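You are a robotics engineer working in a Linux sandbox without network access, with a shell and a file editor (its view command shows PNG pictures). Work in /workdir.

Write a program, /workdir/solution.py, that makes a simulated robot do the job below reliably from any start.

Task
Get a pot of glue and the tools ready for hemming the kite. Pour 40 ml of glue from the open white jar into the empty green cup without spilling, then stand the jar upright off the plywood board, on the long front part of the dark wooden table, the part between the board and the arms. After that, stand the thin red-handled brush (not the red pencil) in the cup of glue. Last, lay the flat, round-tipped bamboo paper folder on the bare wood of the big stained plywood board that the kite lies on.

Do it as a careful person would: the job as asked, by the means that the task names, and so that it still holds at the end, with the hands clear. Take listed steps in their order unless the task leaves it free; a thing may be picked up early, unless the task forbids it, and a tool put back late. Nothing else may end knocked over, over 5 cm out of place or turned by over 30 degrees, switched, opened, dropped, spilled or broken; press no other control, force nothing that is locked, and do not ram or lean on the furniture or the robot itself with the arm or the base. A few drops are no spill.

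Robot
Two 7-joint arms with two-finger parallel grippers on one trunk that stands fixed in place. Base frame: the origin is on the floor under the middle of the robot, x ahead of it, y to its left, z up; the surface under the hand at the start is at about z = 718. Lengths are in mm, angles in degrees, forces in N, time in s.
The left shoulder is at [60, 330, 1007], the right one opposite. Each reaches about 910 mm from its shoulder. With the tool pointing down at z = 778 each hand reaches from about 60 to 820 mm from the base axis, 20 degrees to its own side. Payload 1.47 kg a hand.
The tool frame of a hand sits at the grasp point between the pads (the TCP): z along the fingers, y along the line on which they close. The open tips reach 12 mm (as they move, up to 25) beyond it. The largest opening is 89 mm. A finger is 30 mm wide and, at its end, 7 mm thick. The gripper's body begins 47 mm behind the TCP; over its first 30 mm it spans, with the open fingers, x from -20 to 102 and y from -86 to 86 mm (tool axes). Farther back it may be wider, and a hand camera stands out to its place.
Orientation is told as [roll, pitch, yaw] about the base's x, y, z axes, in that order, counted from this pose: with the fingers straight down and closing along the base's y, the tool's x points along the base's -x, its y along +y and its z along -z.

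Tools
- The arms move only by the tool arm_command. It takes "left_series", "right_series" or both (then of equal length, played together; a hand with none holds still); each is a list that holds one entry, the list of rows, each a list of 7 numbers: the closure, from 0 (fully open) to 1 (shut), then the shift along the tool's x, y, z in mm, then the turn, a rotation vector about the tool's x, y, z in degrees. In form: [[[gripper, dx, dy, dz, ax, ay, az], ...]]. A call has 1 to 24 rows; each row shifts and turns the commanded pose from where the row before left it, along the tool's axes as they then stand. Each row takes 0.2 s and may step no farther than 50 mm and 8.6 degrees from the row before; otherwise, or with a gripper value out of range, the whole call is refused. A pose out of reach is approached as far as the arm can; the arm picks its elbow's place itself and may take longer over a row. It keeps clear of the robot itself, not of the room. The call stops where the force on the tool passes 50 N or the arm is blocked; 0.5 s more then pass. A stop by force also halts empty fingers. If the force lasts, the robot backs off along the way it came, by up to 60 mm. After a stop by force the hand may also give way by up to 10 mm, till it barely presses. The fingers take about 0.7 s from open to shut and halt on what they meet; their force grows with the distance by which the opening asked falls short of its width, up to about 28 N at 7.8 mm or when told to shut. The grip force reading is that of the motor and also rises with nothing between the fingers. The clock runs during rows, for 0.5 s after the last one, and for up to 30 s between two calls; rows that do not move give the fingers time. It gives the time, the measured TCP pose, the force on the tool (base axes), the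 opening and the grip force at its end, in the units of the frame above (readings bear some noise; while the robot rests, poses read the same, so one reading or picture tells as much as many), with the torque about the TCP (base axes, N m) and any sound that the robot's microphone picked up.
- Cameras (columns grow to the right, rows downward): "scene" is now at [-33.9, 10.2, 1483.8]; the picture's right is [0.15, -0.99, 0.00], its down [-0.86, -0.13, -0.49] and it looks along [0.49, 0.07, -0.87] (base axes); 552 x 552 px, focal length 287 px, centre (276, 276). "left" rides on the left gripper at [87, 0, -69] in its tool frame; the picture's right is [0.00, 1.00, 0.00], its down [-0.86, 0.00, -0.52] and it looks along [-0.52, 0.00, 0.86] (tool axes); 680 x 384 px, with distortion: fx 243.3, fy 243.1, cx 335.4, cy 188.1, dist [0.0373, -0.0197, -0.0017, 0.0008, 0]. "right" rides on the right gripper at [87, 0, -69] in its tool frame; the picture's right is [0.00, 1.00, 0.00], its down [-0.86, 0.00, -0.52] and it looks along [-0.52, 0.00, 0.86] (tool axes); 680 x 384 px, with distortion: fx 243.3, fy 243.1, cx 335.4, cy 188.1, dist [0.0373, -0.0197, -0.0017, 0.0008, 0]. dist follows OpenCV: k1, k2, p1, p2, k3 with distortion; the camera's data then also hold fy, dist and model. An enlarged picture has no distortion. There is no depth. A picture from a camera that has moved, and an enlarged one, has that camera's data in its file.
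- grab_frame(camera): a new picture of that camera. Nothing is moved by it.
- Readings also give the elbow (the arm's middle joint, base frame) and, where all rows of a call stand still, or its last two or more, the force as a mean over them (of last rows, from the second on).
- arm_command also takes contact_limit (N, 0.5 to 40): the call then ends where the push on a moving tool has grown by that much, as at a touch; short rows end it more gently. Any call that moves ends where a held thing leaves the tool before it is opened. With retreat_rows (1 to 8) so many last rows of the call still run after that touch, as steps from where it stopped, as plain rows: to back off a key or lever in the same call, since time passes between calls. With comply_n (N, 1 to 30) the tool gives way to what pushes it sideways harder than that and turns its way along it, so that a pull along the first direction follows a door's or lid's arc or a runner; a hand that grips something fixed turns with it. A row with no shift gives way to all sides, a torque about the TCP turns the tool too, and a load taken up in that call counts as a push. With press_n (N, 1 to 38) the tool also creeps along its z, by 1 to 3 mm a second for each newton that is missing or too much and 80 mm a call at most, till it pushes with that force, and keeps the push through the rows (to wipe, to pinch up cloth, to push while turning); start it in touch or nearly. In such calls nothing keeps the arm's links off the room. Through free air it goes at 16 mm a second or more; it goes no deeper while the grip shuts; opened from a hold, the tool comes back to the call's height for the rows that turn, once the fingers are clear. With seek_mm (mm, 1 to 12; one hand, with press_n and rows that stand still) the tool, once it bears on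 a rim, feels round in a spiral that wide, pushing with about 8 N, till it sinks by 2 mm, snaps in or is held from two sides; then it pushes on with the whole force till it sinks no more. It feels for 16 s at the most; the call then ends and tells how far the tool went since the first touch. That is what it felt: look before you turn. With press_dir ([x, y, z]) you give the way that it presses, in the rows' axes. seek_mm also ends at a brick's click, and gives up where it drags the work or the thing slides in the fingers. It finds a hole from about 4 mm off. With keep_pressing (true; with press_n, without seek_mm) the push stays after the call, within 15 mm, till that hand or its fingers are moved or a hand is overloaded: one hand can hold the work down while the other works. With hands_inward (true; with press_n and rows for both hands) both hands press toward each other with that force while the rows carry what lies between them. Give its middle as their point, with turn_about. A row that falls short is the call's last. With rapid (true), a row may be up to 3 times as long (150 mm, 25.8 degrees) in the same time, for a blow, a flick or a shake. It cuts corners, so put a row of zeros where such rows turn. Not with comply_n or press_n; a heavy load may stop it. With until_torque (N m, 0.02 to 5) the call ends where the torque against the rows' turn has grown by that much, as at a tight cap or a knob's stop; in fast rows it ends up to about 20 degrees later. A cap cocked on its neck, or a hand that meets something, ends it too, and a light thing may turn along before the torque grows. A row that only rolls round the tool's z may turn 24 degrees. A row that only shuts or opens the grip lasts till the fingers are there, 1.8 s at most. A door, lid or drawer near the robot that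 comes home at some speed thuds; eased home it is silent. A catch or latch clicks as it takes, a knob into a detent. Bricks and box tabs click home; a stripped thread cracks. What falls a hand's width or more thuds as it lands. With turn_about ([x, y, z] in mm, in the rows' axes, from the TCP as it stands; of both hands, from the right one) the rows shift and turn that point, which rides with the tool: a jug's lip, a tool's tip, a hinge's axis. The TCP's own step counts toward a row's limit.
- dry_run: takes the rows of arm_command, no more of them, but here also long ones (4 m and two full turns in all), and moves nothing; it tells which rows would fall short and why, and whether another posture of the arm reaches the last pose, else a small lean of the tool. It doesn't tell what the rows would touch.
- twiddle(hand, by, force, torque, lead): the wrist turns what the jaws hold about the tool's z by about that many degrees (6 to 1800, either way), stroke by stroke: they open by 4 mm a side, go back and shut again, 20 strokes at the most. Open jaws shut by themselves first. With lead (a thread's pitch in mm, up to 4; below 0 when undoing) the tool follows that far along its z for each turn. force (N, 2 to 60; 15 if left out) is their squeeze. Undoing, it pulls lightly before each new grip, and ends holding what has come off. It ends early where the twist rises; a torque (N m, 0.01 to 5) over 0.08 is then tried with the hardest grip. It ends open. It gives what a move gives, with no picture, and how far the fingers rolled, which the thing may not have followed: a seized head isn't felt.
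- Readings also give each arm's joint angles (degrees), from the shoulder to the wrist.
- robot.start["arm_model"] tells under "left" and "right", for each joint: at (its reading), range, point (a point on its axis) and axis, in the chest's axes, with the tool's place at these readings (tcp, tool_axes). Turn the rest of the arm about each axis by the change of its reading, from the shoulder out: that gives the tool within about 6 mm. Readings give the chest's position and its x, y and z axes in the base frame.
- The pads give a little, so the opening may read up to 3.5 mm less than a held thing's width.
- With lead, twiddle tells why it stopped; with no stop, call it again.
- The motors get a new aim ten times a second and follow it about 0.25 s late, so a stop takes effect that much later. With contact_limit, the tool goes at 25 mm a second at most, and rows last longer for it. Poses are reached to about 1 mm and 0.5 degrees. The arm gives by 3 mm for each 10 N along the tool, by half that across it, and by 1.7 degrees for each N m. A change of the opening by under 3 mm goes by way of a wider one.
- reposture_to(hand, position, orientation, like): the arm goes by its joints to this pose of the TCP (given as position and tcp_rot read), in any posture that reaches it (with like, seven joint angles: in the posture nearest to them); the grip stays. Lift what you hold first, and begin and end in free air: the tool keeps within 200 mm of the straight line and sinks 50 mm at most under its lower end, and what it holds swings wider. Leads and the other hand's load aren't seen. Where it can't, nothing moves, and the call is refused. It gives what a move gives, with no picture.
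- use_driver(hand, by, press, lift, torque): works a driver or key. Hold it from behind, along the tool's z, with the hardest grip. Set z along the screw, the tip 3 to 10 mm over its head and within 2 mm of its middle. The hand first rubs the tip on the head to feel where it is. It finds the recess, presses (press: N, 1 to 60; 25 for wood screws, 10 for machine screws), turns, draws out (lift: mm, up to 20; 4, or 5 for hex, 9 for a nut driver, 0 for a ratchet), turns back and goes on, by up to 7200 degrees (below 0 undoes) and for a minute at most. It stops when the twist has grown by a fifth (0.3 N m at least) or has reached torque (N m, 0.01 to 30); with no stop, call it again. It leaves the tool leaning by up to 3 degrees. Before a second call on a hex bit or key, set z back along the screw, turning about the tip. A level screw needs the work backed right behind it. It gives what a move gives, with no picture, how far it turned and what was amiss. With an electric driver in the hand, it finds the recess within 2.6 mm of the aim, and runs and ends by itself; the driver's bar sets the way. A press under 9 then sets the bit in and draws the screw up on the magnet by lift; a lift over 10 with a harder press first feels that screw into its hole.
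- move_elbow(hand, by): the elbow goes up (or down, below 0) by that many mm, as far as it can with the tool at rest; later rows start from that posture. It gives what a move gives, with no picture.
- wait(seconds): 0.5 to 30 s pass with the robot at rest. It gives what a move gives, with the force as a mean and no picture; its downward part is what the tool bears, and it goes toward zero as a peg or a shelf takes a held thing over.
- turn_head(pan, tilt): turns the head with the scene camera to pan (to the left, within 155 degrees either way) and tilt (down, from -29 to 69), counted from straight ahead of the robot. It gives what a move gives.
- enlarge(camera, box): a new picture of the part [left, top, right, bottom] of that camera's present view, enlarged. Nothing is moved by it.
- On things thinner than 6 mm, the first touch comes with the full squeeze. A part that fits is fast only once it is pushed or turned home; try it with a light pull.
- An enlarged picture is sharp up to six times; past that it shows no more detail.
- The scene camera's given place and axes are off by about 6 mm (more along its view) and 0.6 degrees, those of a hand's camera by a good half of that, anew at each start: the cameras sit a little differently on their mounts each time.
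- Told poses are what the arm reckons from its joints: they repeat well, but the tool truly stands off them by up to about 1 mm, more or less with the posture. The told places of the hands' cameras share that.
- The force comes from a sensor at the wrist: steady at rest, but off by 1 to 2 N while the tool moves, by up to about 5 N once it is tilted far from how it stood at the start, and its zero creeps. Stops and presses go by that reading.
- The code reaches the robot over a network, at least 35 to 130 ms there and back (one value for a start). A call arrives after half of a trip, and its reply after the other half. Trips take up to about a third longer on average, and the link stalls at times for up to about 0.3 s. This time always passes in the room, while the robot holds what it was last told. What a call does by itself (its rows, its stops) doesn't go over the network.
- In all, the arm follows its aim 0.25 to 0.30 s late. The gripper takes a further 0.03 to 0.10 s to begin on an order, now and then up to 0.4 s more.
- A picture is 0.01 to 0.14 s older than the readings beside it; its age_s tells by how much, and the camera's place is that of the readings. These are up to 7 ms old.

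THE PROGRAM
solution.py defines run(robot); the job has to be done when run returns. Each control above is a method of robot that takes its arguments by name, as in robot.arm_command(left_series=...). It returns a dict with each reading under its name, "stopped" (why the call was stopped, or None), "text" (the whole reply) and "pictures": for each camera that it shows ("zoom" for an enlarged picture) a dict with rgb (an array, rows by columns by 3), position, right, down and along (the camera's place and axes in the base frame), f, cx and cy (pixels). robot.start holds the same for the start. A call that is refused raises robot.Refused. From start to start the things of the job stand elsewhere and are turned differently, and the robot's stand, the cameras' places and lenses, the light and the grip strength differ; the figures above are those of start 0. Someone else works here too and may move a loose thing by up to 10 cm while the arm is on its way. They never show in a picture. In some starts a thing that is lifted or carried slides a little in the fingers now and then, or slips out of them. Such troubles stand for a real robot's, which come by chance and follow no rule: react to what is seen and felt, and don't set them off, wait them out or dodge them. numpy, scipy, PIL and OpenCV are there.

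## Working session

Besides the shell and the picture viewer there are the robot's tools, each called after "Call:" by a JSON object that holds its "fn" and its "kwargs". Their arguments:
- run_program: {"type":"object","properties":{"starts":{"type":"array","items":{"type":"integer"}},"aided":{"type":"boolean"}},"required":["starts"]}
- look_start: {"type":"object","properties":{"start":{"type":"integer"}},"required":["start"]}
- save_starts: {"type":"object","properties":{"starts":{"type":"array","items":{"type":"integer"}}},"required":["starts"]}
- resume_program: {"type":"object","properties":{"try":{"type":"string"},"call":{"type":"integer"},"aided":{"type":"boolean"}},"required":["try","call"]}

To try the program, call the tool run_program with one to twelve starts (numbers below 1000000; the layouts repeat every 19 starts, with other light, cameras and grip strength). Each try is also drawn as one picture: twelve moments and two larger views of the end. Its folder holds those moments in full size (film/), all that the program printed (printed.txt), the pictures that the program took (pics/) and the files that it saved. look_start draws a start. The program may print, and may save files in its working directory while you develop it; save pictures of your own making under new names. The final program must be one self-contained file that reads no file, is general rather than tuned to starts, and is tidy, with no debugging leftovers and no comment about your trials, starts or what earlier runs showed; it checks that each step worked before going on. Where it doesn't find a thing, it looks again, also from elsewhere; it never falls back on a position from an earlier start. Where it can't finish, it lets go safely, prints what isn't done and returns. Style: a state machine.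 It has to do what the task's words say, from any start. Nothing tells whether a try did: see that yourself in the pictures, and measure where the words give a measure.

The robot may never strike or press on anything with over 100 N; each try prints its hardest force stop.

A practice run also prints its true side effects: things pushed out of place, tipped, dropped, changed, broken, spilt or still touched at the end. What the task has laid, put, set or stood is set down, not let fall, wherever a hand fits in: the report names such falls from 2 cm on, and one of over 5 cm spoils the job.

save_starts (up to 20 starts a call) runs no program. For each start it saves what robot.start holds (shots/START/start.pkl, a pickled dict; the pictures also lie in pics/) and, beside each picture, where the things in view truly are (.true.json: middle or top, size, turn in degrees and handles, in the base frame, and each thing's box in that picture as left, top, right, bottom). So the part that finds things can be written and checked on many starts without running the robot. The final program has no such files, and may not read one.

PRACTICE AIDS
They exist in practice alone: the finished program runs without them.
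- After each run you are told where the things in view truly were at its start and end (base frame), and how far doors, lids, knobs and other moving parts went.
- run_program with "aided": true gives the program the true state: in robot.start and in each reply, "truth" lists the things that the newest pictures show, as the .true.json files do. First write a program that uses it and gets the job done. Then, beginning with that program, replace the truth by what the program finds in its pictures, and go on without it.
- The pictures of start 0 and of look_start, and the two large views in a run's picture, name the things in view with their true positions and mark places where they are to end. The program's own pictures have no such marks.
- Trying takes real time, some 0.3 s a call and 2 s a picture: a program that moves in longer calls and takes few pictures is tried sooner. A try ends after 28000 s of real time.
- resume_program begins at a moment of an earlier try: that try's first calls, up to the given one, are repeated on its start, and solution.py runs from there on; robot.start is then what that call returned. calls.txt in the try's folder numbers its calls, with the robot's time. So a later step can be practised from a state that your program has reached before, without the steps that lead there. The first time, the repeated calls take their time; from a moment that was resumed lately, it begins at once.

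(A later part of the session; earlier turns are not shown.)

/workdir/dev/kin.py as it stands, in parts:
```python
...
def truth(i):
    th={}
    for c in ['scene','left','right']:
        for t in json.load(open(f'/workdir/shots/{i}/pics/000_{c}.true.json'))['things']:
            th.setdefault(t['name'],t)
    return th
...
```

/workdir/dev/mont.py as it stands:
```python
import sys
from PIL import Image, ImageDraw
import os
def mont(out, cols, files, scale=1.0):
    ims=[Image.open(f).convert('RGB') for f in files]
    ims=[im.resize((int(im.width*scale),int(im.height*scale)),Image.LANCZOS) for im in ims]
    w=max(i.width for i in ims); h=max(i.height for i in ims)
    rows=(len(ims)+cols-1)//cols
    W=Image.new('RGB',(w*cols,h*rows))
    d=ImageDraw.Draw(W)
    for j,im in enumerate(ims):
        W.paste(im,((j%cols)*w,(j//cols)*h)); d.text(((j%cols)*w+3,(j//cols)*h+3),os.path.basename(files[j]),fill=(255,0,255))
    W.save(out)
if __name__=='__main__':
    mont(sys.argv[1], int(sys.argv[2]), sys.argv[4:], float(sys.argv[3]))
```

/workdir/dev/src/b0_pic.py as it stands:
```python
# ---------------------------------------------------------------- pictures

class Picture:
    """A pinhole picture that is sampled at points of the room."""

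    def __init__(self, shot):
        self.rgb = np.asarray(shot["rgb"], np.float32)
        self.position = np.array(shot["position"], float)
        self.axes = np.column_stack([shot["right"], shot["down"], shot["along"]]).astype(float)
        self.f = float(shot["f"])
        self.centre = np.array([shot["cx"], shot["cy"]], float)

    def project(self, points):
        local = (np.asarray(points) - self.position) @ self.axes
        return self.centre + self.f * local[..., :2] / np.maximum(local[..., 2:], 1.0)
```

```bash
cd /workdir; cat dev/src/c_arm.py; cat dev/t2.py; cat dev/pic.py; cat dev/kin.py
```

```text
# ---------------------------------------------------------------- arms

def hand_spheres(opening):
    """The hand as spheres (x, y, z, radius) in the tool frame."""
    spheres = [(0, 0, -72, 26), (-42, 0, -97, 22), (93, 0, -76, 20), (65, 0, -105, 12),
               (0, 0, -180, 42), (0, 0, -225, 45), (0, 0, -262, 48)]
    for s in (-1, 1):
        spheres += [(0, s * (opening / 2 + 2), z, 14) for z in (8, -10, -26)]
        spheres += [(0, s * (40 + 0.36 * opening), -58, 15), (0, s * (24 + 0.42 * opening), -38, 14),
                    (12, s * 40, -59, 14), (-12, s * 40, -59, 14),
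                    (0, s * 28, -72, 26), (0, s * 22, -105, 33), (0, s * 15, -135, 38)]
    return np.array(spheres, float)


def clearance(poses, spheres, columns):
    """The least gap between spheres carried through the poses and upright columns (x, y, radius, top)."""
    columns = np.asarray(columns, float).reshape(-1, 4)
    gap = 1000.0
    for pose in poses if len(columns) else []:
        centres = pose.p + spheres[:, :3] @ pose.R.T
        beside = np.linalg.norm(centres[:, None, :2] - columns[:, :2], axis=2) - columns[:, 2]
        above = centres[:, 2:3] - columns[:, 3]
        gap = min(gap, (np.hypot(np.maximum(beside, 0), np.maximum(above, 0)) - spheres[:, 3:]).min())
    return gap


class Link:
    """The robot, with its latest readings."""

    def __init__(self, robot):
        self.robot = robot
        self.readings = dict(robot.start)

    def call(self, control, **arguments):
        try:
            reply = getattr(self.robot, control)(**arguments)
        except self.robot.Refused as refusal:
            raise Setback(f"{control} was refused: {refusal}") from None
        self.readings.update(reply)
        return reply

    def enlarge(self, camera, frame, points):
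        """An enlarged picture of the part of the camera's view that holds the points."""
        height, width = frame.rgb.shape[:2]
        uv = frame.project(points)
        low = np.clip(uv.min(0), 0, [width - 40, height - 40])
        high = np.clip(uv.max(0), low + 40, [width, height])
        box = [int(v) for v in (*low, *high)]
        return Picture(self.call("enlarge", camera=camera, box=box)["pictures"]["zoom"])


class Arm:
    """One arm: its kinematics, its moves, its gripper and its camera."""

    FULL_OPENING = 89.0

    def __init__(self, link, name):
        self.link, self.name = link, name
        self.side = 1 if name == "left" else -1
        start = link.robot.start
        model, chest = start["arm_model"][name], np.array(start["chest position"])
        self.rest = np.radians(model["at"])
        self.limits = np.radians(model["range"])
        self.axes = np.array([unit(np.array(axis)) for axis in model["axis"]])
        self.crosses = np.array([np.cross(np.eye(3), axis) for axis in self.axes])
        self.points = np.array(model["point"]) + chest
        self.home = Pose(np.array(model["tcp"]) + chest, np.array(model["tool_axes"]).T)
        self.shoulder = self.points[1]
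        self.closure = 0.0
        self.lens = Picture(start["pictures"][name])
        self.lens_place = self.pose.R.T @ (self.lens.position - self.pose.p)
        self.lens_axes = self.pose.R.T @ self.lens.axes

    def reading(self, what):
        return self.link.readings[f"{self.name}_{what}"]

    @property
    def pose(self):
        turned = Rotation.from_euler("xyz", self.reading("tcp_rot"), degrees=True).as_matrix()
        return Pose(np.array(self.reading("position"), float), turned @ TOOL_DOWN)

    @property
    def joints(self):
        return np.radians(self.reading("joint angles"))

    @property
    def opening(self):
        return self.reading("gripper_width")

    def bearing(self, point):
        return heading_of(point - self.shoulder)

    def forward(self, q):
        """The tool's pose and its Jacobian at the joint angles q."""
        R, t = np.eye(3), np.zeros(3)
        axes, points = np.empty((7, 3)), np.empty((7, 3))
        for i, angle in enumerate(q - self.rest):
            axes[i], points[i] = R @ self.axes[i], R @ self.points[i] + t
            K = self.crosses[i]
            R = R @ (np.eye(3) + math.sin(angle) * K + (1 - math.cos(angle)) * K @ K)
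            t = points[i] - R @ self.points[i]
        pose = Pose(R @ self.home.p + t, R @ self.home.R)
        return pose, np.vstack([np.cross(axes, pose.p - points).T / 300, axes.T])

    def solve(self, goal, q, rounds, weights=np.ones(7)):
        """Joint angles near q that reach the goal with some travel to spare, or None."""
        for _ in range(rounds):
            pose, J = self.forward(q)
            error = np.r_[(goal.p - pose.p) / 300, turn_vector(goal.R @ pose.R.T)]
            if np.linalg.norm(error) < 2e-3:
                q = np.radians(wrap(np.degrees(q)))
                spare = np.degrees(np.minimum(q - self.limits[:, 0], self.limits[:, 1] - q))
                return q if spare.min() > 8 and math.degrees(q[3]) > 30 else None
            step = weights * (J.T @ np.linalg.solve((J * weights) @ J.T + 1e-3 * np.eye(6), error))
            q = q + step * min(1.0, 0.4 / np.abs(step).max())
        return None

    def posture(self, goal):
        """A posture for the goal with the elbow up and the wrist bent its roomy way, or None."""
        swing = -self.side * self.bearing(goal.p)
        weights = np.array([1, 1, 0.1, 1, 1, 1, 4.0])
        for roll in (0, 80, -80):
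            q = self.solve(goal, np.radians([swing, 30, 0, 95, roll, 60, -1.5 * roll]), 40, weights)
            if q is not None and math.degrees(q[5]) > 12 and abs(math.degrees(q[2])) < 60:
                return q
        return None

    def trace(self, q, poses):
        """The posture after following the poses from q, or None where the arm could not."""
        if q is None:
            return None
        for pose in subdivide(self.forward(q)[0], poses, 50, 12):
            reached = self.solve(pose, q, 12)
            if reached is None or np.abs(reached - q).max() > 1.0:
                return None
            q = reached
        return q

    def rows(self, path):
        rows, last = [], self.pose
        for pose in path:
            spin = np.degrees(turn_vector(last.R.T @ pose.R))
            rows.append([self.closure, *(last.R.T @ (pose.p - last.p)).tolist(), *spin.tolist()])
            last = pose
        return rows

    def send(self, rows, **options):
        return self.link.call("arm_command", **{f"{self.name}_series": [rows]}, **options)["stopped"]

    def move(self, *poses, step=40.0, turn=8.0, **options):
        """Follow the poses in straight lines and make sure of arriving."""
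        path = subdivide(self.pose, poses, step, turn)
        for first in range(0, len(path), 24):
            stopped = self.send(self.rows(path[first:first + 24]), **options)
            if stopped:
                raise Setback(f"the {self.name} arm was stopped: {stopped}")
        self.expect(poses[-1])

    def expect(self, goal):
        pose = self.pose
        if np.linalg.norm(pose.p - goal.p) > 6 or angle_between(pose.R, goal.R) > 3:
            raise Setback(f"the {self.name} arm fell short of its goal")

    def touch(self, by, force):
        """Creep along `by` until the tool meets something; tell whether it did."""
        path = subdivide(self.pose, [shifted(self.pose, by)], max(1.0, np.linalg.norm(by) / 24), 8)
        return bool(self.send(self.rows(path), contact_limit=force))

    def swing_to(self, goal, q):
        """Go to the goal in the posture q; both ends must be well above everything."""
        orientation = Rotation.from_matrix(goal.R @ TOOL_DOWN).as_euler("xyz", degrees=True)
        stopped = self.link.call("reposture_to", hand=self.name, position=goal.p.tolist(),
                                 orientation=orientation.tolist(), like=np.degrees(q).tolist())["stopped"]
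        if stopped:
            raise Setback(f"the {self.name} arm was stopped: {stopped}")
        self.expect(goal)

    def set_opening(self, opening):
        self.closure = float(np.clip(1 - opening / self.FULL_OPENING, 0, 1))
        self.send([[self.closure, 0, 0, 0, 0, 0, 0]])

    def look(self, points):
        """An enlarged picture of the points from the hand's camera."""
        pose = self.pose
        self.lens.position, self.lens.axes = pose.p + pose.R @ self.lens_place, pose.R @ self.lens_axes
        return self.link.enlarge(self.name, self.lens, points)

    def viewing_pose(self, target, heading, dip, distance):
        """The tool pose that puts the target in the upper middle of the camera's view."""
        R = tool_axes(heading, dip)
        sight = R @ self.lens_axes @ unit(np.array([0.0, -0.15, 1.0]))
        return Pose(target - distance * sight - R @ self.lens_place, R)


import pickle, time, types
src=''.join(open('/workdir/dev/src/'+n).read() for n in ('a_head.py','b0_pic.py','c_arm.py'))
exec(src)
for i in range(0,19,3):
    robot=types.SimpleNamespace(start=pickle.load(open(f'/workdir/shots/{i}/start.pkl','rb')))
    L=Link(robot); A={n:Arm(L,n) for n in ('left','right')}
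    print(i,[(a.lens_place.round(1).tolist(),a.lens_axes[:,2].round(4).tolist()) for a in A.values()])
def f(q): return '      --      ' if q is None else str(np.degrees(q).round().astype(int).tolist())
a=A['right']
for xy in [(230,-267),(239,-169),(264,-219),(280,-97),(322,-359),(311,-230)]:
  for z in (742,900):
    g=Pose(np.array([*xy,z*1.]),tool_axes(20,90)); sw=a.bearing(g.p)
    print(xy,z,round(apart(g.p,a.shoulder)),*[f(a.solve(g,np.radians(s),60,np.array([1,1,w,1,1,1,4.]))) for s,w in (([sw,-20,0,150,0,20,0],.1),([sw+40,0,-40,150,-60,30,60],1),([sw-40,0,40,150,60,30,-60],1))])
a=A['left']
for xy in [(230,-267),(239,-169),(322,-359),(640,-60),(640,-90),(680,-10)]:
    print(xy,f(a.posture(Pose(np.array([*xy,742.]),tool_axes(20,90)))))
import json, sys, glob, os
sys.path.insert(0,'/workdir/dev')
from base import *
from scipy.optimize import least_squares
from scipy.ndimage import map_coordinates
def load(f):
    p = json.load(open(f[:-4]+'.json'))
    p = {k:(np.array(v) if isinstance(v,list) else v) for k,v in p.items()}
    p['rgb'] = cv2.imread(f)[:,:,::-1].copy()
    return p
def ray(p,uv):
    uv=np.asarray(uv,float)
    return p['along']+((uv[...,0]-p['cx'])/p['f'])[...,None]*p['right']+((uv[...,1]-p['cy'])/p['f'])[...,None]*p['down']
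def on_plane(p,uv,z):
    d=ray(p,uv); return p['position']+d*((z-p['position'][2])/d[...,2])[...,None]
def circle(c,r,n=120):
    a=np.linspace(0,2*np.pi,n,endpoint=False)
    return np.array(c)+r*np.stack([np.cos(a),np.sin(a),0*a],1)
def draw(im,p,P,col,s=1):
    for u,v in project(p,P): cv2.circle(im,(int(round((u+.5)*s-.5)),int(round((v+.5)*s-.5))),0,col,-1)
import pickle, json, sys
sys.path.insert(0,'/workdir/dev')
from base import *
class Kin:
    def __init__(s, start, hand):
        m = start['arm_model'][hand]
        c = np.array(start['chest position']); 
        s.q0 = np.radians(m['at']); s.ax = np.array(m['axis']); s.ax/=np.linalg.norm(s.ax,axis=1)[:,None]
        s.pt = np.array(m['point']) + c
        s.p0 = np.array(m['tcp']) + c; s.R0 = np.array(m['tool_axes']).T
        s.lim = np.radians(m['range'])
    def fk(s, q):
        R = np.eye(3); t = np.zeros(3); A=[]; P=[]
        for i in range(7):
            a = R @ s.ax[i]; p = R @ s.pt[i] + t
            A.append(a); P.append(p)
            Q = Rot.from_rotvec(a * (q[i]-s.q0[i])).as_matrix()
            R = Q @ R; t = Q @ (t - p) + p
        return R @ s.p0 + t, R @ s.R0, np.array(A), np.array(P)
    def ik(s, p, R, q, it=60):
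        q = np.array(q, float)
        for k in range(it):
            pc, Rc, A, P = s.fk(q)
            e = np.r_[(p-pc)/300, Rot.from_matrix(R @ Rc.T).as_rotvec()]
            if np.linalg.norm(e) < 1e-3: break
            J = np.vstack([np.cross(A, pc-P).T/300, A.T])
            dq = J.T @ np.linalg.solve(J@J.T + 1e-3*np.eye(6), e)
            dq *= min(1, 0.3/np.abs(dq).max())
            q = np.clip(q+dq, s.lim[:,0]+0.03, s.lim[:,1]-0.03)
        return q, np.linalg.norm(e)
def truth(i):
    th={}
    for c in ['scene','left','right']:
        for t in json.load(open(f'/workdir/shots/{i}/pics/000_{c}.true.json'))['things']:
            th.setdefault(t['name'],t)
    return th
if __name__=='__main__':
    st = pickle.load(open('/workdir/shots/0/start.pkl','rb'))
    K = Kin(st,'right')
    q0 = np.radians([20.6, -22.3, 12.6, 143.9, -12.7, 30.5, 32.6])
    print(K.fk(q0)[0])
    for jar in [(817,-104),(808,20),(870,60),(614,0),(719,20)]:
        for dip in (25,35,45,55,65):
            out=[]
            for hd in (-20,0,20,40,60,80):
                q,e = K.ik(np.array([*jar,768.]), tool_R(hd,dip), q0, 150)
                out.append('%s'%(np.degrees(q[[3,4,5]]).round().astype(int),) if e<2e-3 else '   --   ')
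            print(jar,dip,*out)
```

```bash
cd /workdir; cat solution.py; cat dev/base.py
```

```text
import math
import numpy as np
import cv2
from scipy.spatial.transform import Rotation as Rot

R_DOWN = np.diag([-1.0, 1.0, -1.0])
UP = np.array([0.0, 0.0, 1.0])

def rpy_to_R(rpy):
    return Rot.from_euler('xyz', rpy, degrees=True).as_matrix() @ R_DOWN

def R_to_rpy(R):
    return Rot.from_matrix(R @ R_DOWN).as_euler('xyz', degrees=True)

def rot(axis, deg):
    axis = np.asarray(axis, float)
    return Rot.from_rotvec(axis / np.linalg.norm(axis) * math.radians(deg)).as_matrix()

def tool_R(heading, dip, cam_up=True):
    h = np.array([math.cos(math.radians(heading)), math.sin(math.radians(heading)), 0])
    z = h * math.cos(math.radians(dip)) - UP * math.sin(math.radians(dip))
    x = h * math.sin(math.radians(dip)) + UP * math.cos(math.radians(dip))
    if not cam_up:
        x = -x
    return np.column_stack([x, np.cross(z, x), z])

class Bot:
    def __init__(s, robot):
        s.r = robot
        s.last = robot.start
        s.grip = {'left': 0.0, 'right': 0.0}
    def pose(s, h):
        return np.array(s.last[h + '_position'], float), rpy_to_R(s.last[h + '_tcp_rot'])
    def rows(s, p0, R0, p1, R1, g, step=40, turn=8.0):
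        rv = Rot.from_matrix(R0.T @ R1).as_rotvec()
        n = max(1, int(math.ceil(max(np.linalg.norm(p1 - p0) / step, math.degrees(np.linalg.norm(rv)) / turn))))
        out = []
        R = R0
        for i in range(n):
            d = R.T @ ((p1 - p0) / n)
            out.append([g, *d.tolist(), *np.degrees(rv / n).tolist()])
            R = R @ Rot.from_rotvec(rv / n).as_matrix()
        return out
    def send(s, h, rows, **kw):
        for i in range(0, len(rows), 24):
            s.last = s.r.arm_command(**{h + '_series': [rows[i:i + 24]]}, **kw)
            if s.last['stopped']:
                print('STOPPED', s.last['stopped'])
                break
        return s.last
    def move(s, h, p, R=None, step=40, turn=8.0, **kw):
        p0, R0 = s.pose(h)
        R = R0 if R is None else R
        p = np.array(p, float)
        s.send(h, s.rows(p0, R0, p, R, s.grip[h], step, turn), **kw)
        p1, R1 = s.pose(h)
        print(h, 'move', p.round(1), 'err', (p1 - p).round(1), round(math.degrees(Rot.from_matrix(R1.T @ R).magnitude()), 2), s.last[h + '_joint angles'], 'F', s.last[h + '_contact_force'], 't', s.last['time'])
        return s.last
    def set_grip(s, h, g):
        s.grip[h] = g
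        s.send(h, [[g, 0, 0, 0, 0, 0, 0]])
        print(h, 'grip', g, s.last[h + '_gripper_width'], s.last[h + '_finger_force'])

CAM_P = np.array([87.0, 0.0, -69.0])
CAM_R = np.array([[0, 1, 0], [-0.8555, 0, -0.5178], [-0.5178, 0, 0.8555]]).T

def pose_for_view(eye, target, top):
    along = np.array(target, float) - eye
    along /= np.linalg.norm(along)
    down = -np.array(top, float)
    down -= along * (down @ along)
    down /= np.linalg.norm(down)
    C = np.column_stack([np.cross(down, along), down, along])
    R = Rot.from_matrix(C @ CAM_R.T).as_matrix()
    return np.array(eye, float) - R @ CAM_P, R

def project(pic, P):
    d = np.asarray(P, float) - pic['position']
    z = d @ pic['along']
    return np.stack([pic['cx'] + pic['f'] * (d @ pic['right']) / z, pic['cy'] + pic['f'] * (d @ pic['down']) / z], -1)

def zoom_on(robot, cam, p, R, P, size):
    C = R @ CAM_R
    d = C.T @ (np.array(P, float) - (p + R @ CAM_P))
    u, v = 335.4 + 243.3 * d[0] / d[2], 188.1 + 243.3 * d[1] / d[2]
    h = 243.3 * size / 2 / d[2]
    box = [max(0, u - h), max(0, v - h), min(680, u + h), min(384, v + h)]
    return robot.enlarge(camera=cam, box=[int(round(x)) for x in box])
def hv(h): return np.array([math.cos(math.radians(h)), math.sin(math.radians(h)), 0])
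def run(robot):
    b = Bot(robot)
    b.last = robot.wait(seconds=0.5)
    b.grip['right'] = 1.0
    cup = np.array([528, 60, 761.])
    hd, dip = 115, 30
    H = hv(hd)
    S = np.cross(H, UP)
    R0 = tool_R(hd, dip)
    lip_t = R0.T @ (3 * H + 46 * UP + 27 * H)
    def pose(th):
        R = tool_R(hd, dip + th)
        hz = np.interp(th, [0, 30, 50, 60, 70, 80, 90], [110, 98, 62, 44, 32, 25, 22])
        lip = np.array([cup[0], cup[1], 803 + hz]) + 3 * H
        return lip - R @ lip_t, R
    def look():
        r = zoom_on(robot, 'left', *b.pose('left'), cup + 10 * UP, 110)
        r = robot.enlarge(camera='right', box=[170, 0, 510, 192])
        print('   t', b.last['time'], [(t['centre'], t['tilt']) for t in r['truth'] if 'jar' in t['name']], R_to_rpy(b.pose('right')[1]).round(1))
    for th in (89, 92, 95, 98):
        b.move('right', *pose(th), step=15, turn=1.5)
        b.last = robot.wait(seconds=1.5)
        look()
        b.last = robot.wait(seconds=2.5); print(th, b.last['right_mean force'], b.last['right_torque'])
        look()
    for th in (80, 65):
        b.move('right', *pose(th), step=25, turn=5)
        look()
    for th in (50, 25, 0):
        b.move('right', *pose(th), step=25, turn=5)
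    r = robot.enlarge(camera='right', box=[0, 0, 680, 384])
    p, R = b.pose('right')
    b.move('right', p - 130 * H, R)
    p, R = pose_for_view(cup + 170 * UP + 10 * S, cup, -H)
    b.move('left', p + 50 * UP, R)
    r = zoom_on(robot, 'left', *b.pose('left'), cup, 110)
    print([t for t in r['truth'] if 'jar' in t['name'] or 'cup' in t['name']])
    b.last = robot.wait(seconds=5)
    r = zoom_on(robot, 'left', *b.pose('left'), cup, 110)
    r = robot.enlarge(camera='right', box=[170, 150, 510, 384])
import math
import numpy as np
import cv2
from scipy.spatial.transform import Rotation as Rot

R_DOWN = np.diag([-1.0, 1.0, -1.0])
UP = np.array([0.0, 0.0, 1.0])

def rpy_to_R(rpy):
    return Rot.from_euler('xyz', rpy, degrees=True).as_matrix() @ R_DOWN

def R_to_rpy(R):
    return Rot.from_matrix(R @ R_DOWN).as_euler('xyz', degrees=True)

def rot(axis, deg):
    axis = np.asarray(axis, float)
    return Rot.from_rotvec(axis / np.linalg.norm(axis) * math.radians(deg)).as_matrix()

def tool_R(heading, dip, cam_up=True):
    h = np.array([math.cos(math.radians(heading)), math.sin(math.radians(heading)), 0])
    z = h * math.cos(math.radians(dip)) - UP * math.sin(math.radians(dip))
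    x = h * math.sin(math.radians(dip)) + UP * math.cos(math.radians(dip))
    if not cam_up:
        x = -x
    return np.column_stack([x, np.cross(z, x), z])

class Bot:
    def __init__(s, robot):
        s.r = robot
        s.last = robot.start
        s.grip = {'left': 0.0, 'right': 0.0}
    def pose(s, h):
        return np.array(s.last[h + '_position'], float), rpy_to_R(s.last[h + '_tcp_rot'])
    def rows(s, p0, R0, p1, R1, g, step=40, turn=8.0):
        rv = Rot.from_matrix(R0.T @ R1).as_rotvec()
        n = max(1, int(math.ceil(max(np.linalg.norm(p1 - p0) / step, math.degrees(np.linalg.norm(rv)) / turn))))
        out = []
        R = R0
        for i in range(n):
            d = R.T @ ((p1 - p0) / n)
            out.append([g, *d.tolist(), *np.degrees(rv / n).tolist()])
            R = R @ Rot.from_rotvec(rv / n).as_matrix()
        return out
    def send(s, h, rows, **kw):
        for i in range(0, len(rows), 24):
            s.last = s.r.arm_command(**{h + '_series': [rows[i:i + 24]]}, **kw)
            if s.last['stopped']:
                print('STOPPED', s.last['stopped'])
                break
        return s.last
    def move(s, h, p, R=None, step=40, turn=8.0, **kw):
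        p0, R0 = s.pose(h)
        R = R0 if R is None else R
        p = np.array(p, float)
        s.send(h, s.rows(p0, R0, p, R, s.grip[h], step, turn), **kw)
        p1, R1 = s.pose(h)
        print(h, 'move', p.round(1), 'err', (p1 - p).round(1), round(math.degrees(Rot.from_matrix(R1.T @ R).magnitude()), 2), s.last[h + '_joint angles'], 'F', s.last[h + '_contact_force'], 't', s.last['time'])
        return s.last
    def set_grip(s, h, g):
        s.grip[h] = g
        s.send(h, [[g, 0, 0, 0, 0, 0, 0]])
        print(h, 'grip', g, s.last[h + '_gripper_width'], s.last[h + '_finger_force'])

CAM_P = np.array([87.0, 0.0, -69.0])
CAM_R = np.array([[0, 1, 0], [-0.8555, 0, -0.5178], [-0.5178, 0, 0.8555]]).T

def pose_for_view(eye, target, top):
    along = np.array(target, float) - eye
    along /= np.linalg.norm(along)
    down = -np.array(top, float)
    down -= along * (down @ along)
    down /= np.linalg.norm(down)
    C = np.column_stack([np.cross(down, along), down, along])
    R = Rot.from_matrix(C @ CAM_R.T).as_matrix()
    return np.array(eye, float) - R @ CAM_P, R

def project(pic, P):
    d = np.asarray(P, float) - pic['position']
    z = d @ pic['along']
    return np.stack([pic['cx'] + pic['f'] * (d @ pic['right']) / z, pic['cy'] + pic['f'] * (d @ pic['down']) / z], -1)

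def zoom_on(robot, cam, p, R, P, size):
    C = R @ CAM_R
    d = C.T @ (np.array(P, float) - (p + R @ CAM_P))
    u, v = 335.4 + 243.3 * d[0] / d[2], 188.1 + 243.3 * d[1] / d[2]
    h = 243.3 * size / 2 / d[2]
    box = [max(0, u - h), max(0, v - h), min(680, u + h), min(384, v + h)]
    return robot.enlarge(camera=cam, box=[int(round(x)) for x in box])
```

```bash
cd /workdir; ls start0/pics runs/002_start0/pics runs/003_start0/pics runs/006_start0/pics runs/007_start0/pics | grep -v json | tr '\n' ' '; cat dev/e5.py | head -80; python3 - <<'E'
import sys; sys.path.insert(0,'dev')
from kin import *
for i in range(19):
    t=truth(i)
    def g(n):
        x=t.get(n); 
        return None if x is None else ([round(v) for v in x.get('centre',x.get('top'))], x.get('yaw'))
    print(i,g('glue jar'),g('rinse cup'),g('glue brush'),g('bamboo paper folder'),g('plywood work board'))
print(t['glue brush'],t['plywood work board'])
E
```

```text
runs/002_start0/pics: 000_left.png 000_right.png 000_scene.png 005_scene.png 006_zoom.png 007_zoom.png 013_right.png 014_zoom.png 016_right.png 017_zoom.png 024_right.png 025_zoom.png 028_right.png 029_zoom.png  runs/003_start0/pics: 000_left.png 000_right.png 000_scene.png 008_zoom.png 011_zoom.png 013_zoom.png 015_zoom.png 018_zoom.png 021_zoom.png 022_zoom.png 025_zoom.png 026_zoom.png 028_zoom.png 030_right.png 034_right.png 035_zoom.png 039_right.png 044_right.png  runs/006_start0/pics: 000_left.png 000_right.png 000_scene.png 004_right.png 009_zoom.png 015_zoom.png 021_zoom.png 023_zoom.png 026_zoom.png 028_zoom.png 030_zoom.png 033_zoom.png 035_zoom.png 037_zoom.png 040_zoom.png 041_zoom.png 043_zoom.png 045_zoom.png 047_zoom.png 050_zoom.png 052_zoom.png 053_zoom.png  runs/007_start0/pics: 044_zoom.png 045_zoom.png 048_zoom.png 049_zoom.png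 052_zoom.png 053_zoom.png 056_zoom.png 057_zoom.png 060_zoom.png 061_zoom.png 064_zoom.png 065_zoom.png 068_zoom.png 069_zoom.png 072_zoom.png 073_zoom.png 075_zoom.png 076_zoom.png 078_zoom.png 079_zoom.png 084_zoom.png 088_zoom.png 091_zoom.png 092_zoom.png  start0/pics: 000_left.png 000_right.png 000_scene.png def hv(h): return np.array([math.cos(math.radians(h)), math.sin(math.radians(h)), 0])
def run(robot):
    b = Bot(robot)
    T = {t['name']: t for t in robot.start['truth']}
    jar = np.array(T['glue jar']['centre']); cup = np.array(T['rinse cup']['centre'])
    b.move('left', [400, 450, 1100], tool_R(-90, 90))
    hd, dip = 63, 30
    R = tool_R(hd, dip)
    H = hv(hd)
    g = np.array([jar[0], jar[1], 765.]) - 3 * H
    b.last = robot.reposture_to(hand='right', position=(g - 110 * R[:, 2] + 80 * UP).tolist(), orientation=R_to_rpy(R).tolist(), like=[20, 35, -5, 100, 105, 38, -129])
    print(b.last['text'])
    robot.grab_frame(camera='right')
    b.move('right', g - 70 * R[:, 2], R)
    b.move('right', g, R, step=15, contact_limit=3)
    b.set_grip('right', 1.0)
    robot.enlarge(camera='right', box=[0, 0, 680, 384])
    b.move('right', g + 110 * UP, R, step=25)
    hd = 115
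    H = hv(hd)
    S = np.cross(H, UP)
    R0 = tool_R(hd, dip)
    lip_t = R0.T @ (3 * H + 46 * UP + 27 * H)
    def pose(th):
        R = tool_R(hd, dip + th)
        hz = np.interp(th, [0, 30, 50, 60, 70, 80, 90], [105, 92, 60, 44, 32, 25, 22])
        lip = np.array([cup[0], cup[1], 803 + hz]) + 3 * H
        return lip - R @ lip_t, R
    b.move('right', *pose(0), step=30)
    eye = cup + 170 * S + 40 * H + 320 * UP
    p, R = pose_for_view(eye, cup, -H)
    print(robot.dry_run(left_series=[b.rows(*b.pose('left'), p, R, 0)[:24]])['text'])
    b.move('left', p, R)
    def look():
        r = zoom_on(robot, 'left', *b.pose('left'), cup + 30 * UP, 150)
        print('   t', b.last['time'])
    look()
    for th in (30, 50, 70):
        b.move('right', *pose(th), step=20, turn=5)
    for th in (78, 82, 86):
        b.move('right', *pose(th), step=15, turn=1.5)
        for k in range(2):
            look()
            b.last = robot.wait(seconds=2); print(th, b.last['right_mean force'], b.last['right_torque'])
        robot.enlarge(camera='right', box=[170, 0, 510, 192])
    look()
    for th in (75, 65, 50, 25, 0):
        b.move('right', *pose(th), step=25, turn=5)
        look()
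    r = robot.enlarge(camera='right', box=[0, 0, 680, 384])
    print([t for t in r['truth'] if 'jar' in t['name'] or 'cup' in t['name']])
0 ([719, 20, 766], 116.0) ([528, 60, 761], 35.0) ([677, -249, 723], -84.0) ([488, -126, 721], -5.0) ([910, -180, 720], -90.0)
1 ([721, -94, 766], -94.0) ([510, -57, 761], 20.0) ([627, -349, 723], 93.0) ([341, -164, 721], -176.0) ([910, -280, 720], -90.0)
2 ([728, -95, 766], 167.0) ([564, -68, 761], -145.0) ([694, -445, 723], 90.0) ([465, -119, 721], -82.0) ([910, -280, 720], -90.0)
3 ([808, 20, 766], 102.0) ([417, 80, 761], 58.0) ([661, -213, 723], 78.0) ([511, 93, 721], -101.0) ([910, -180, 720], -90.0)
4 ([703, -32, 766], 21.0) ([528, 18, 761], -101.0) ([673, -248, 723], -85.0) ([378, -330, 721], -99.0) ([910, -230, 720], -90.0)
5 ([817, -54, 766], -58.0) ([557, -12, 761], -158.0) ([695, -368, 723], -69.0) ([369, 30, 721], -177.0) ([910, -230, 720], -90.0)
6 ([817, -104, 766], -58.0) ([474, -81, 761], 92.0) ([678, -75, 723], -83.0) ([322, -359, 721], -144.0) ([910, -280, 720], -90.0)
7 ([794, -37, 766], 76.0) ([366, -5, 761], 159.0) ([656, -344, 723], -40.0) ([264, -219, 721], -37.0) ([910, -230, 720], -90.0)
8 ([769, -28, 766], 46.0) ([501, -2, 761], -142.0) ([659, -314, 723], 91.0) ([441, -195, 721], -107.0) ([910, -230, 720], -90.0)
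9 ([786, 0, 766], 16.0) ([525, 17, 761], -53.0) ([649, -291, 723], 124.0) ([311, -230, 721], -170.0) ([910, -230, 720], -90.0)
10 ([614, 0, 766], -36.0) ([495, 20, 761], 168.0) ([668, -268, 723], -108.0) ([347, -256, 721], -157.0) ([910, -180, 720], -90.0)
11 ([756, -33, 766], -54.0) ([504, -15, 761], 158.0) ([632, -151, 723], 68.0) ([239, -169, 721], -40.0) ([910, -230, 720], -90.0)
12 ([659, -72, 766], 4.0) ([546, -3, 761], 172.0) ([645, -303, 723], 79.0) ([438, -130, 721], 151.0) ([910, -230, 720], -90.0)
13 ([817, -54, 766], -58.0) ([519, -26, 761], 38.0) ([636, -218, 723], -79.0) ([344, -85, 721], 57.0) ([910, -230, 720], -90.0)
14 ([750, -33, 766], 152.0) ([325, -9, 761], 15.0) ([626, -157, 723], 81.0) ([230, -267, 721], 78.0) ([910, -230, 720], -90.0)
15 ([817, -54, 766], -58.0) ([555, -23, 761], 66.0) ([682, 33, 723], -80.0) ([280, -97, 721], 22.0) ([910, -230, 720], -90.0)
16 ([725, -66, 766], 5.0) ([330, -37, 761], -4.0) ([718, -416, 724], 93.0) ([334, -262, 721], -159.0) ([910, -280, 720], -90.0)
17 ([710, -26, 766], 178.0) ([492, 14, 761], 155.0) ([630, -94, 723], 103.0) ([338, -138, 721], 117.0) ([910, -230, 720], -90.0)
18 ([740, 35, 766], 17.0) ([369, 70, 761], 175.0) ([657, 13, 723], 92.0) ([494, -64, 721], 86.0) ([910, -180, 720], -90.0)
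{'name': 'glue brush', 'centre': [657.0, 13.0, 723.0], 'size': [173.0, 13.0, 7.0], 'yaw': 92.0, 'tilt': 0, 'foot_top_z': [720.0, 727.0], 'box': [280, 236, 318, 242]} {'name': 'plywood work board', 'top': [910.0, -180.0, 720.0], 'size': [640.0, 600.0], 'yaw': -90.0}
```

View /workdir/start0/pics/000_scene.png

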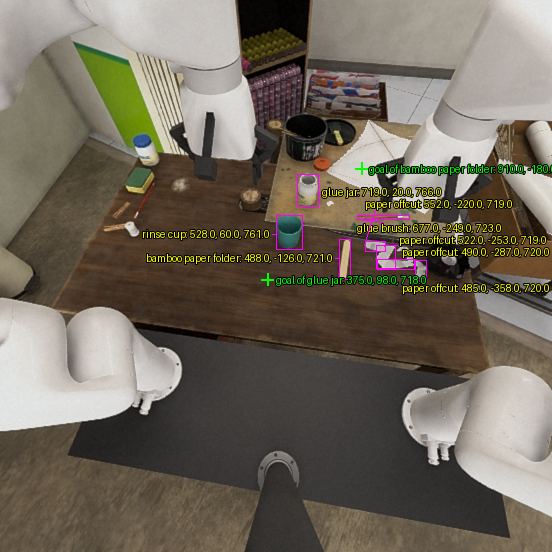

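```bash
cd /workdir; python3 dev/mont.py /tmp/a.png 3 1 runs/002_start0/pics/005_scene.png runs/002_start0/pics/006_zoom.png runs/002_start0/pics/007_zoom.png; python3 dev/mont.py /tmp/b.png 2 1 runs/002_start0/pics/013_right.png runs/002_start0/pics/014_zoom.png runs/002_start0/pics/017_zoom.png runs/002_start0/pics/024_right.png runs/002_start0/pics/025_zoom.png runs/002_start0/pics/029_zoom.png
```

```text
(no output)
```

View /tmp/a.png

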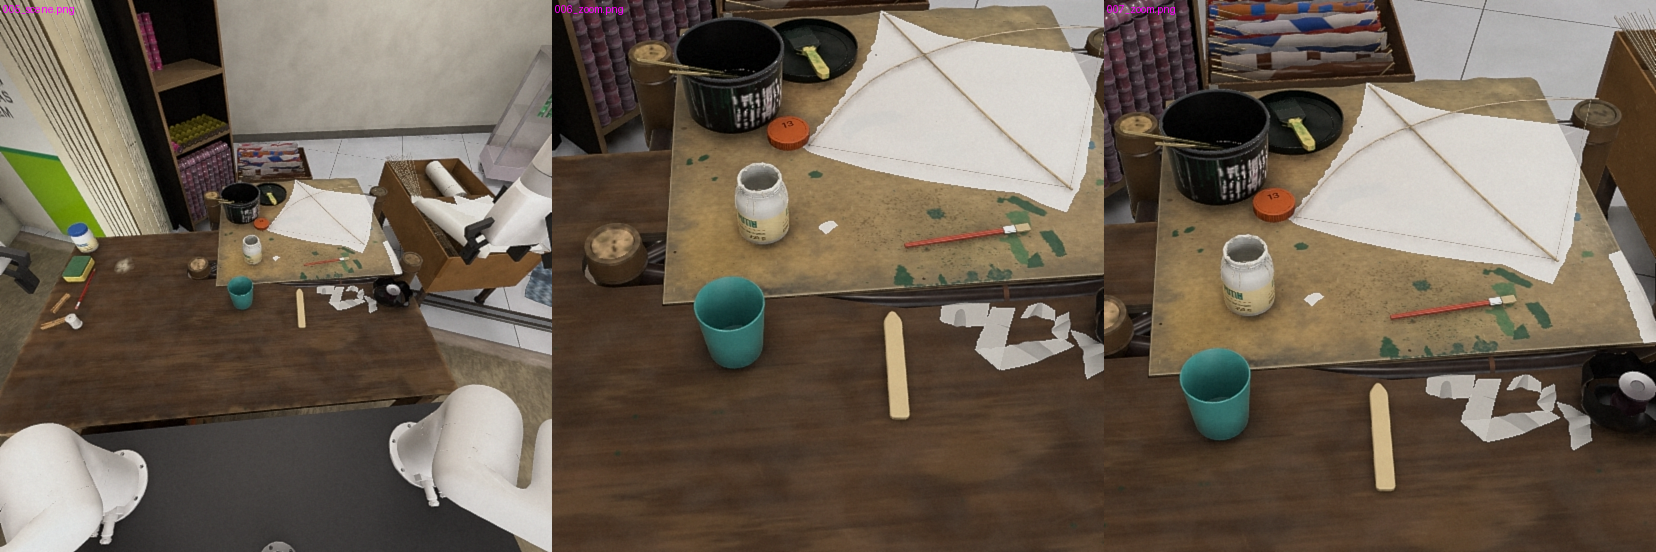

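View /tmp/b.png

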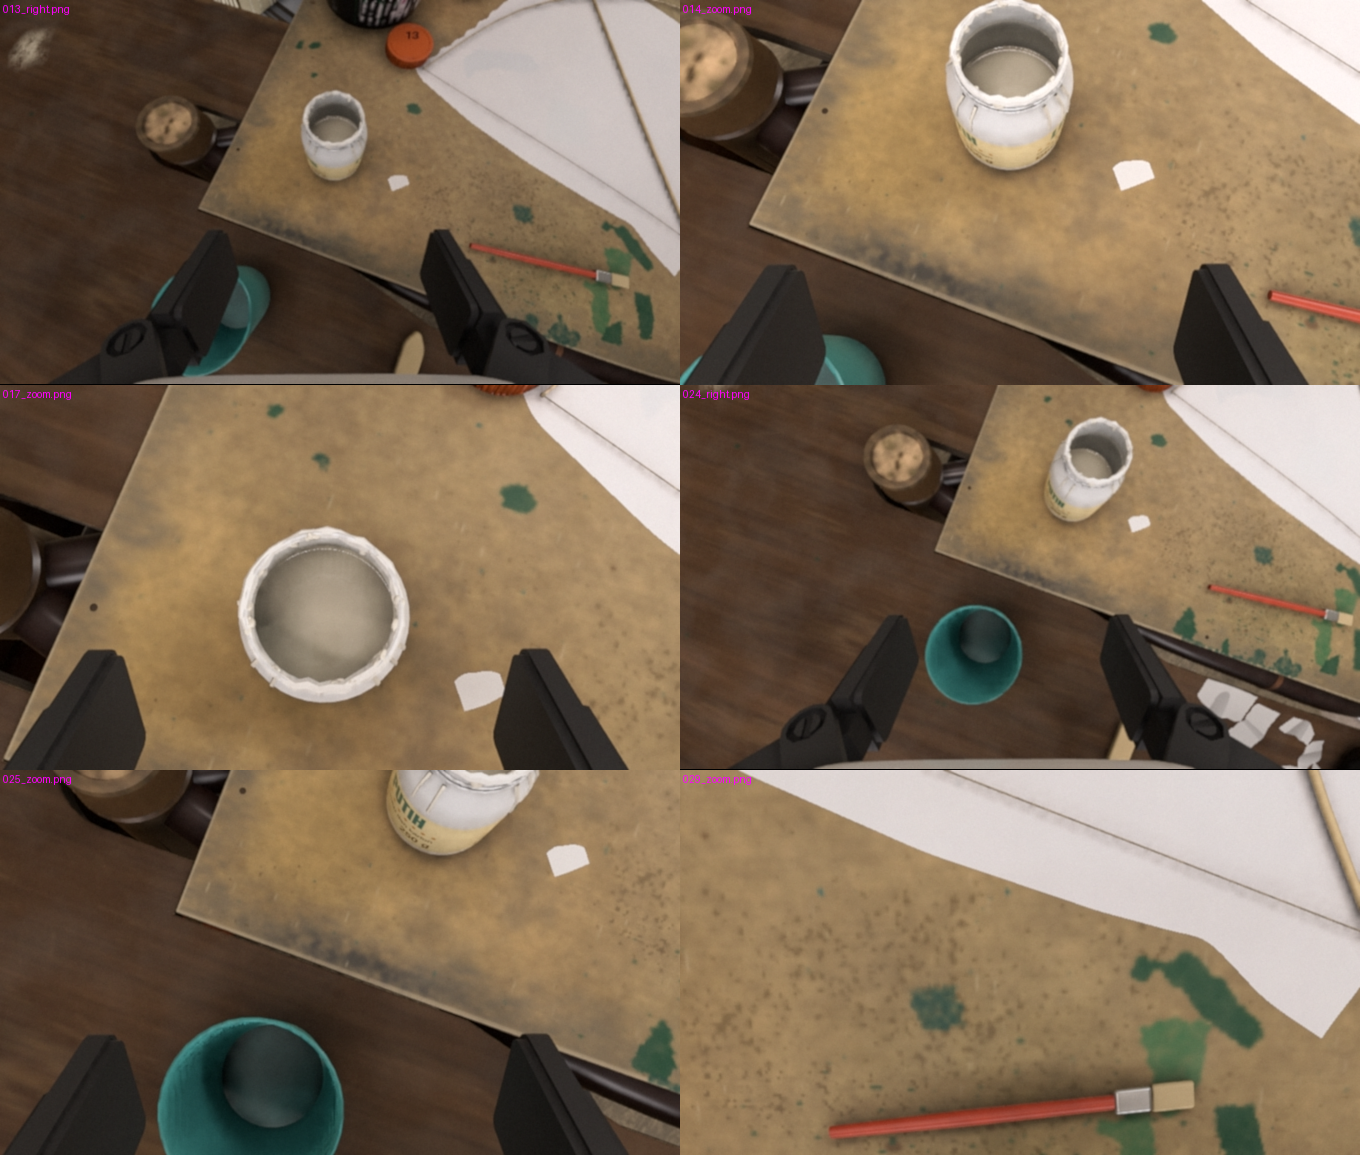

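```bash
cd /workdir; P=runs/007_start0/pics; python3 dev/mont.py /tmp/a.png 3 0.75 $P/045_zoom.png $P/057_zoom.png $P/069_zoom.png $P/073_zoom.png $P/076_zoom.png $P/079_zoom.png $P/044_zoom.png $P/056_zoom.png $P/072_zoom.png $P/078_zoom.png $P/084_zoom.png $P/088_zoom.png
```

```text
(no output)
```

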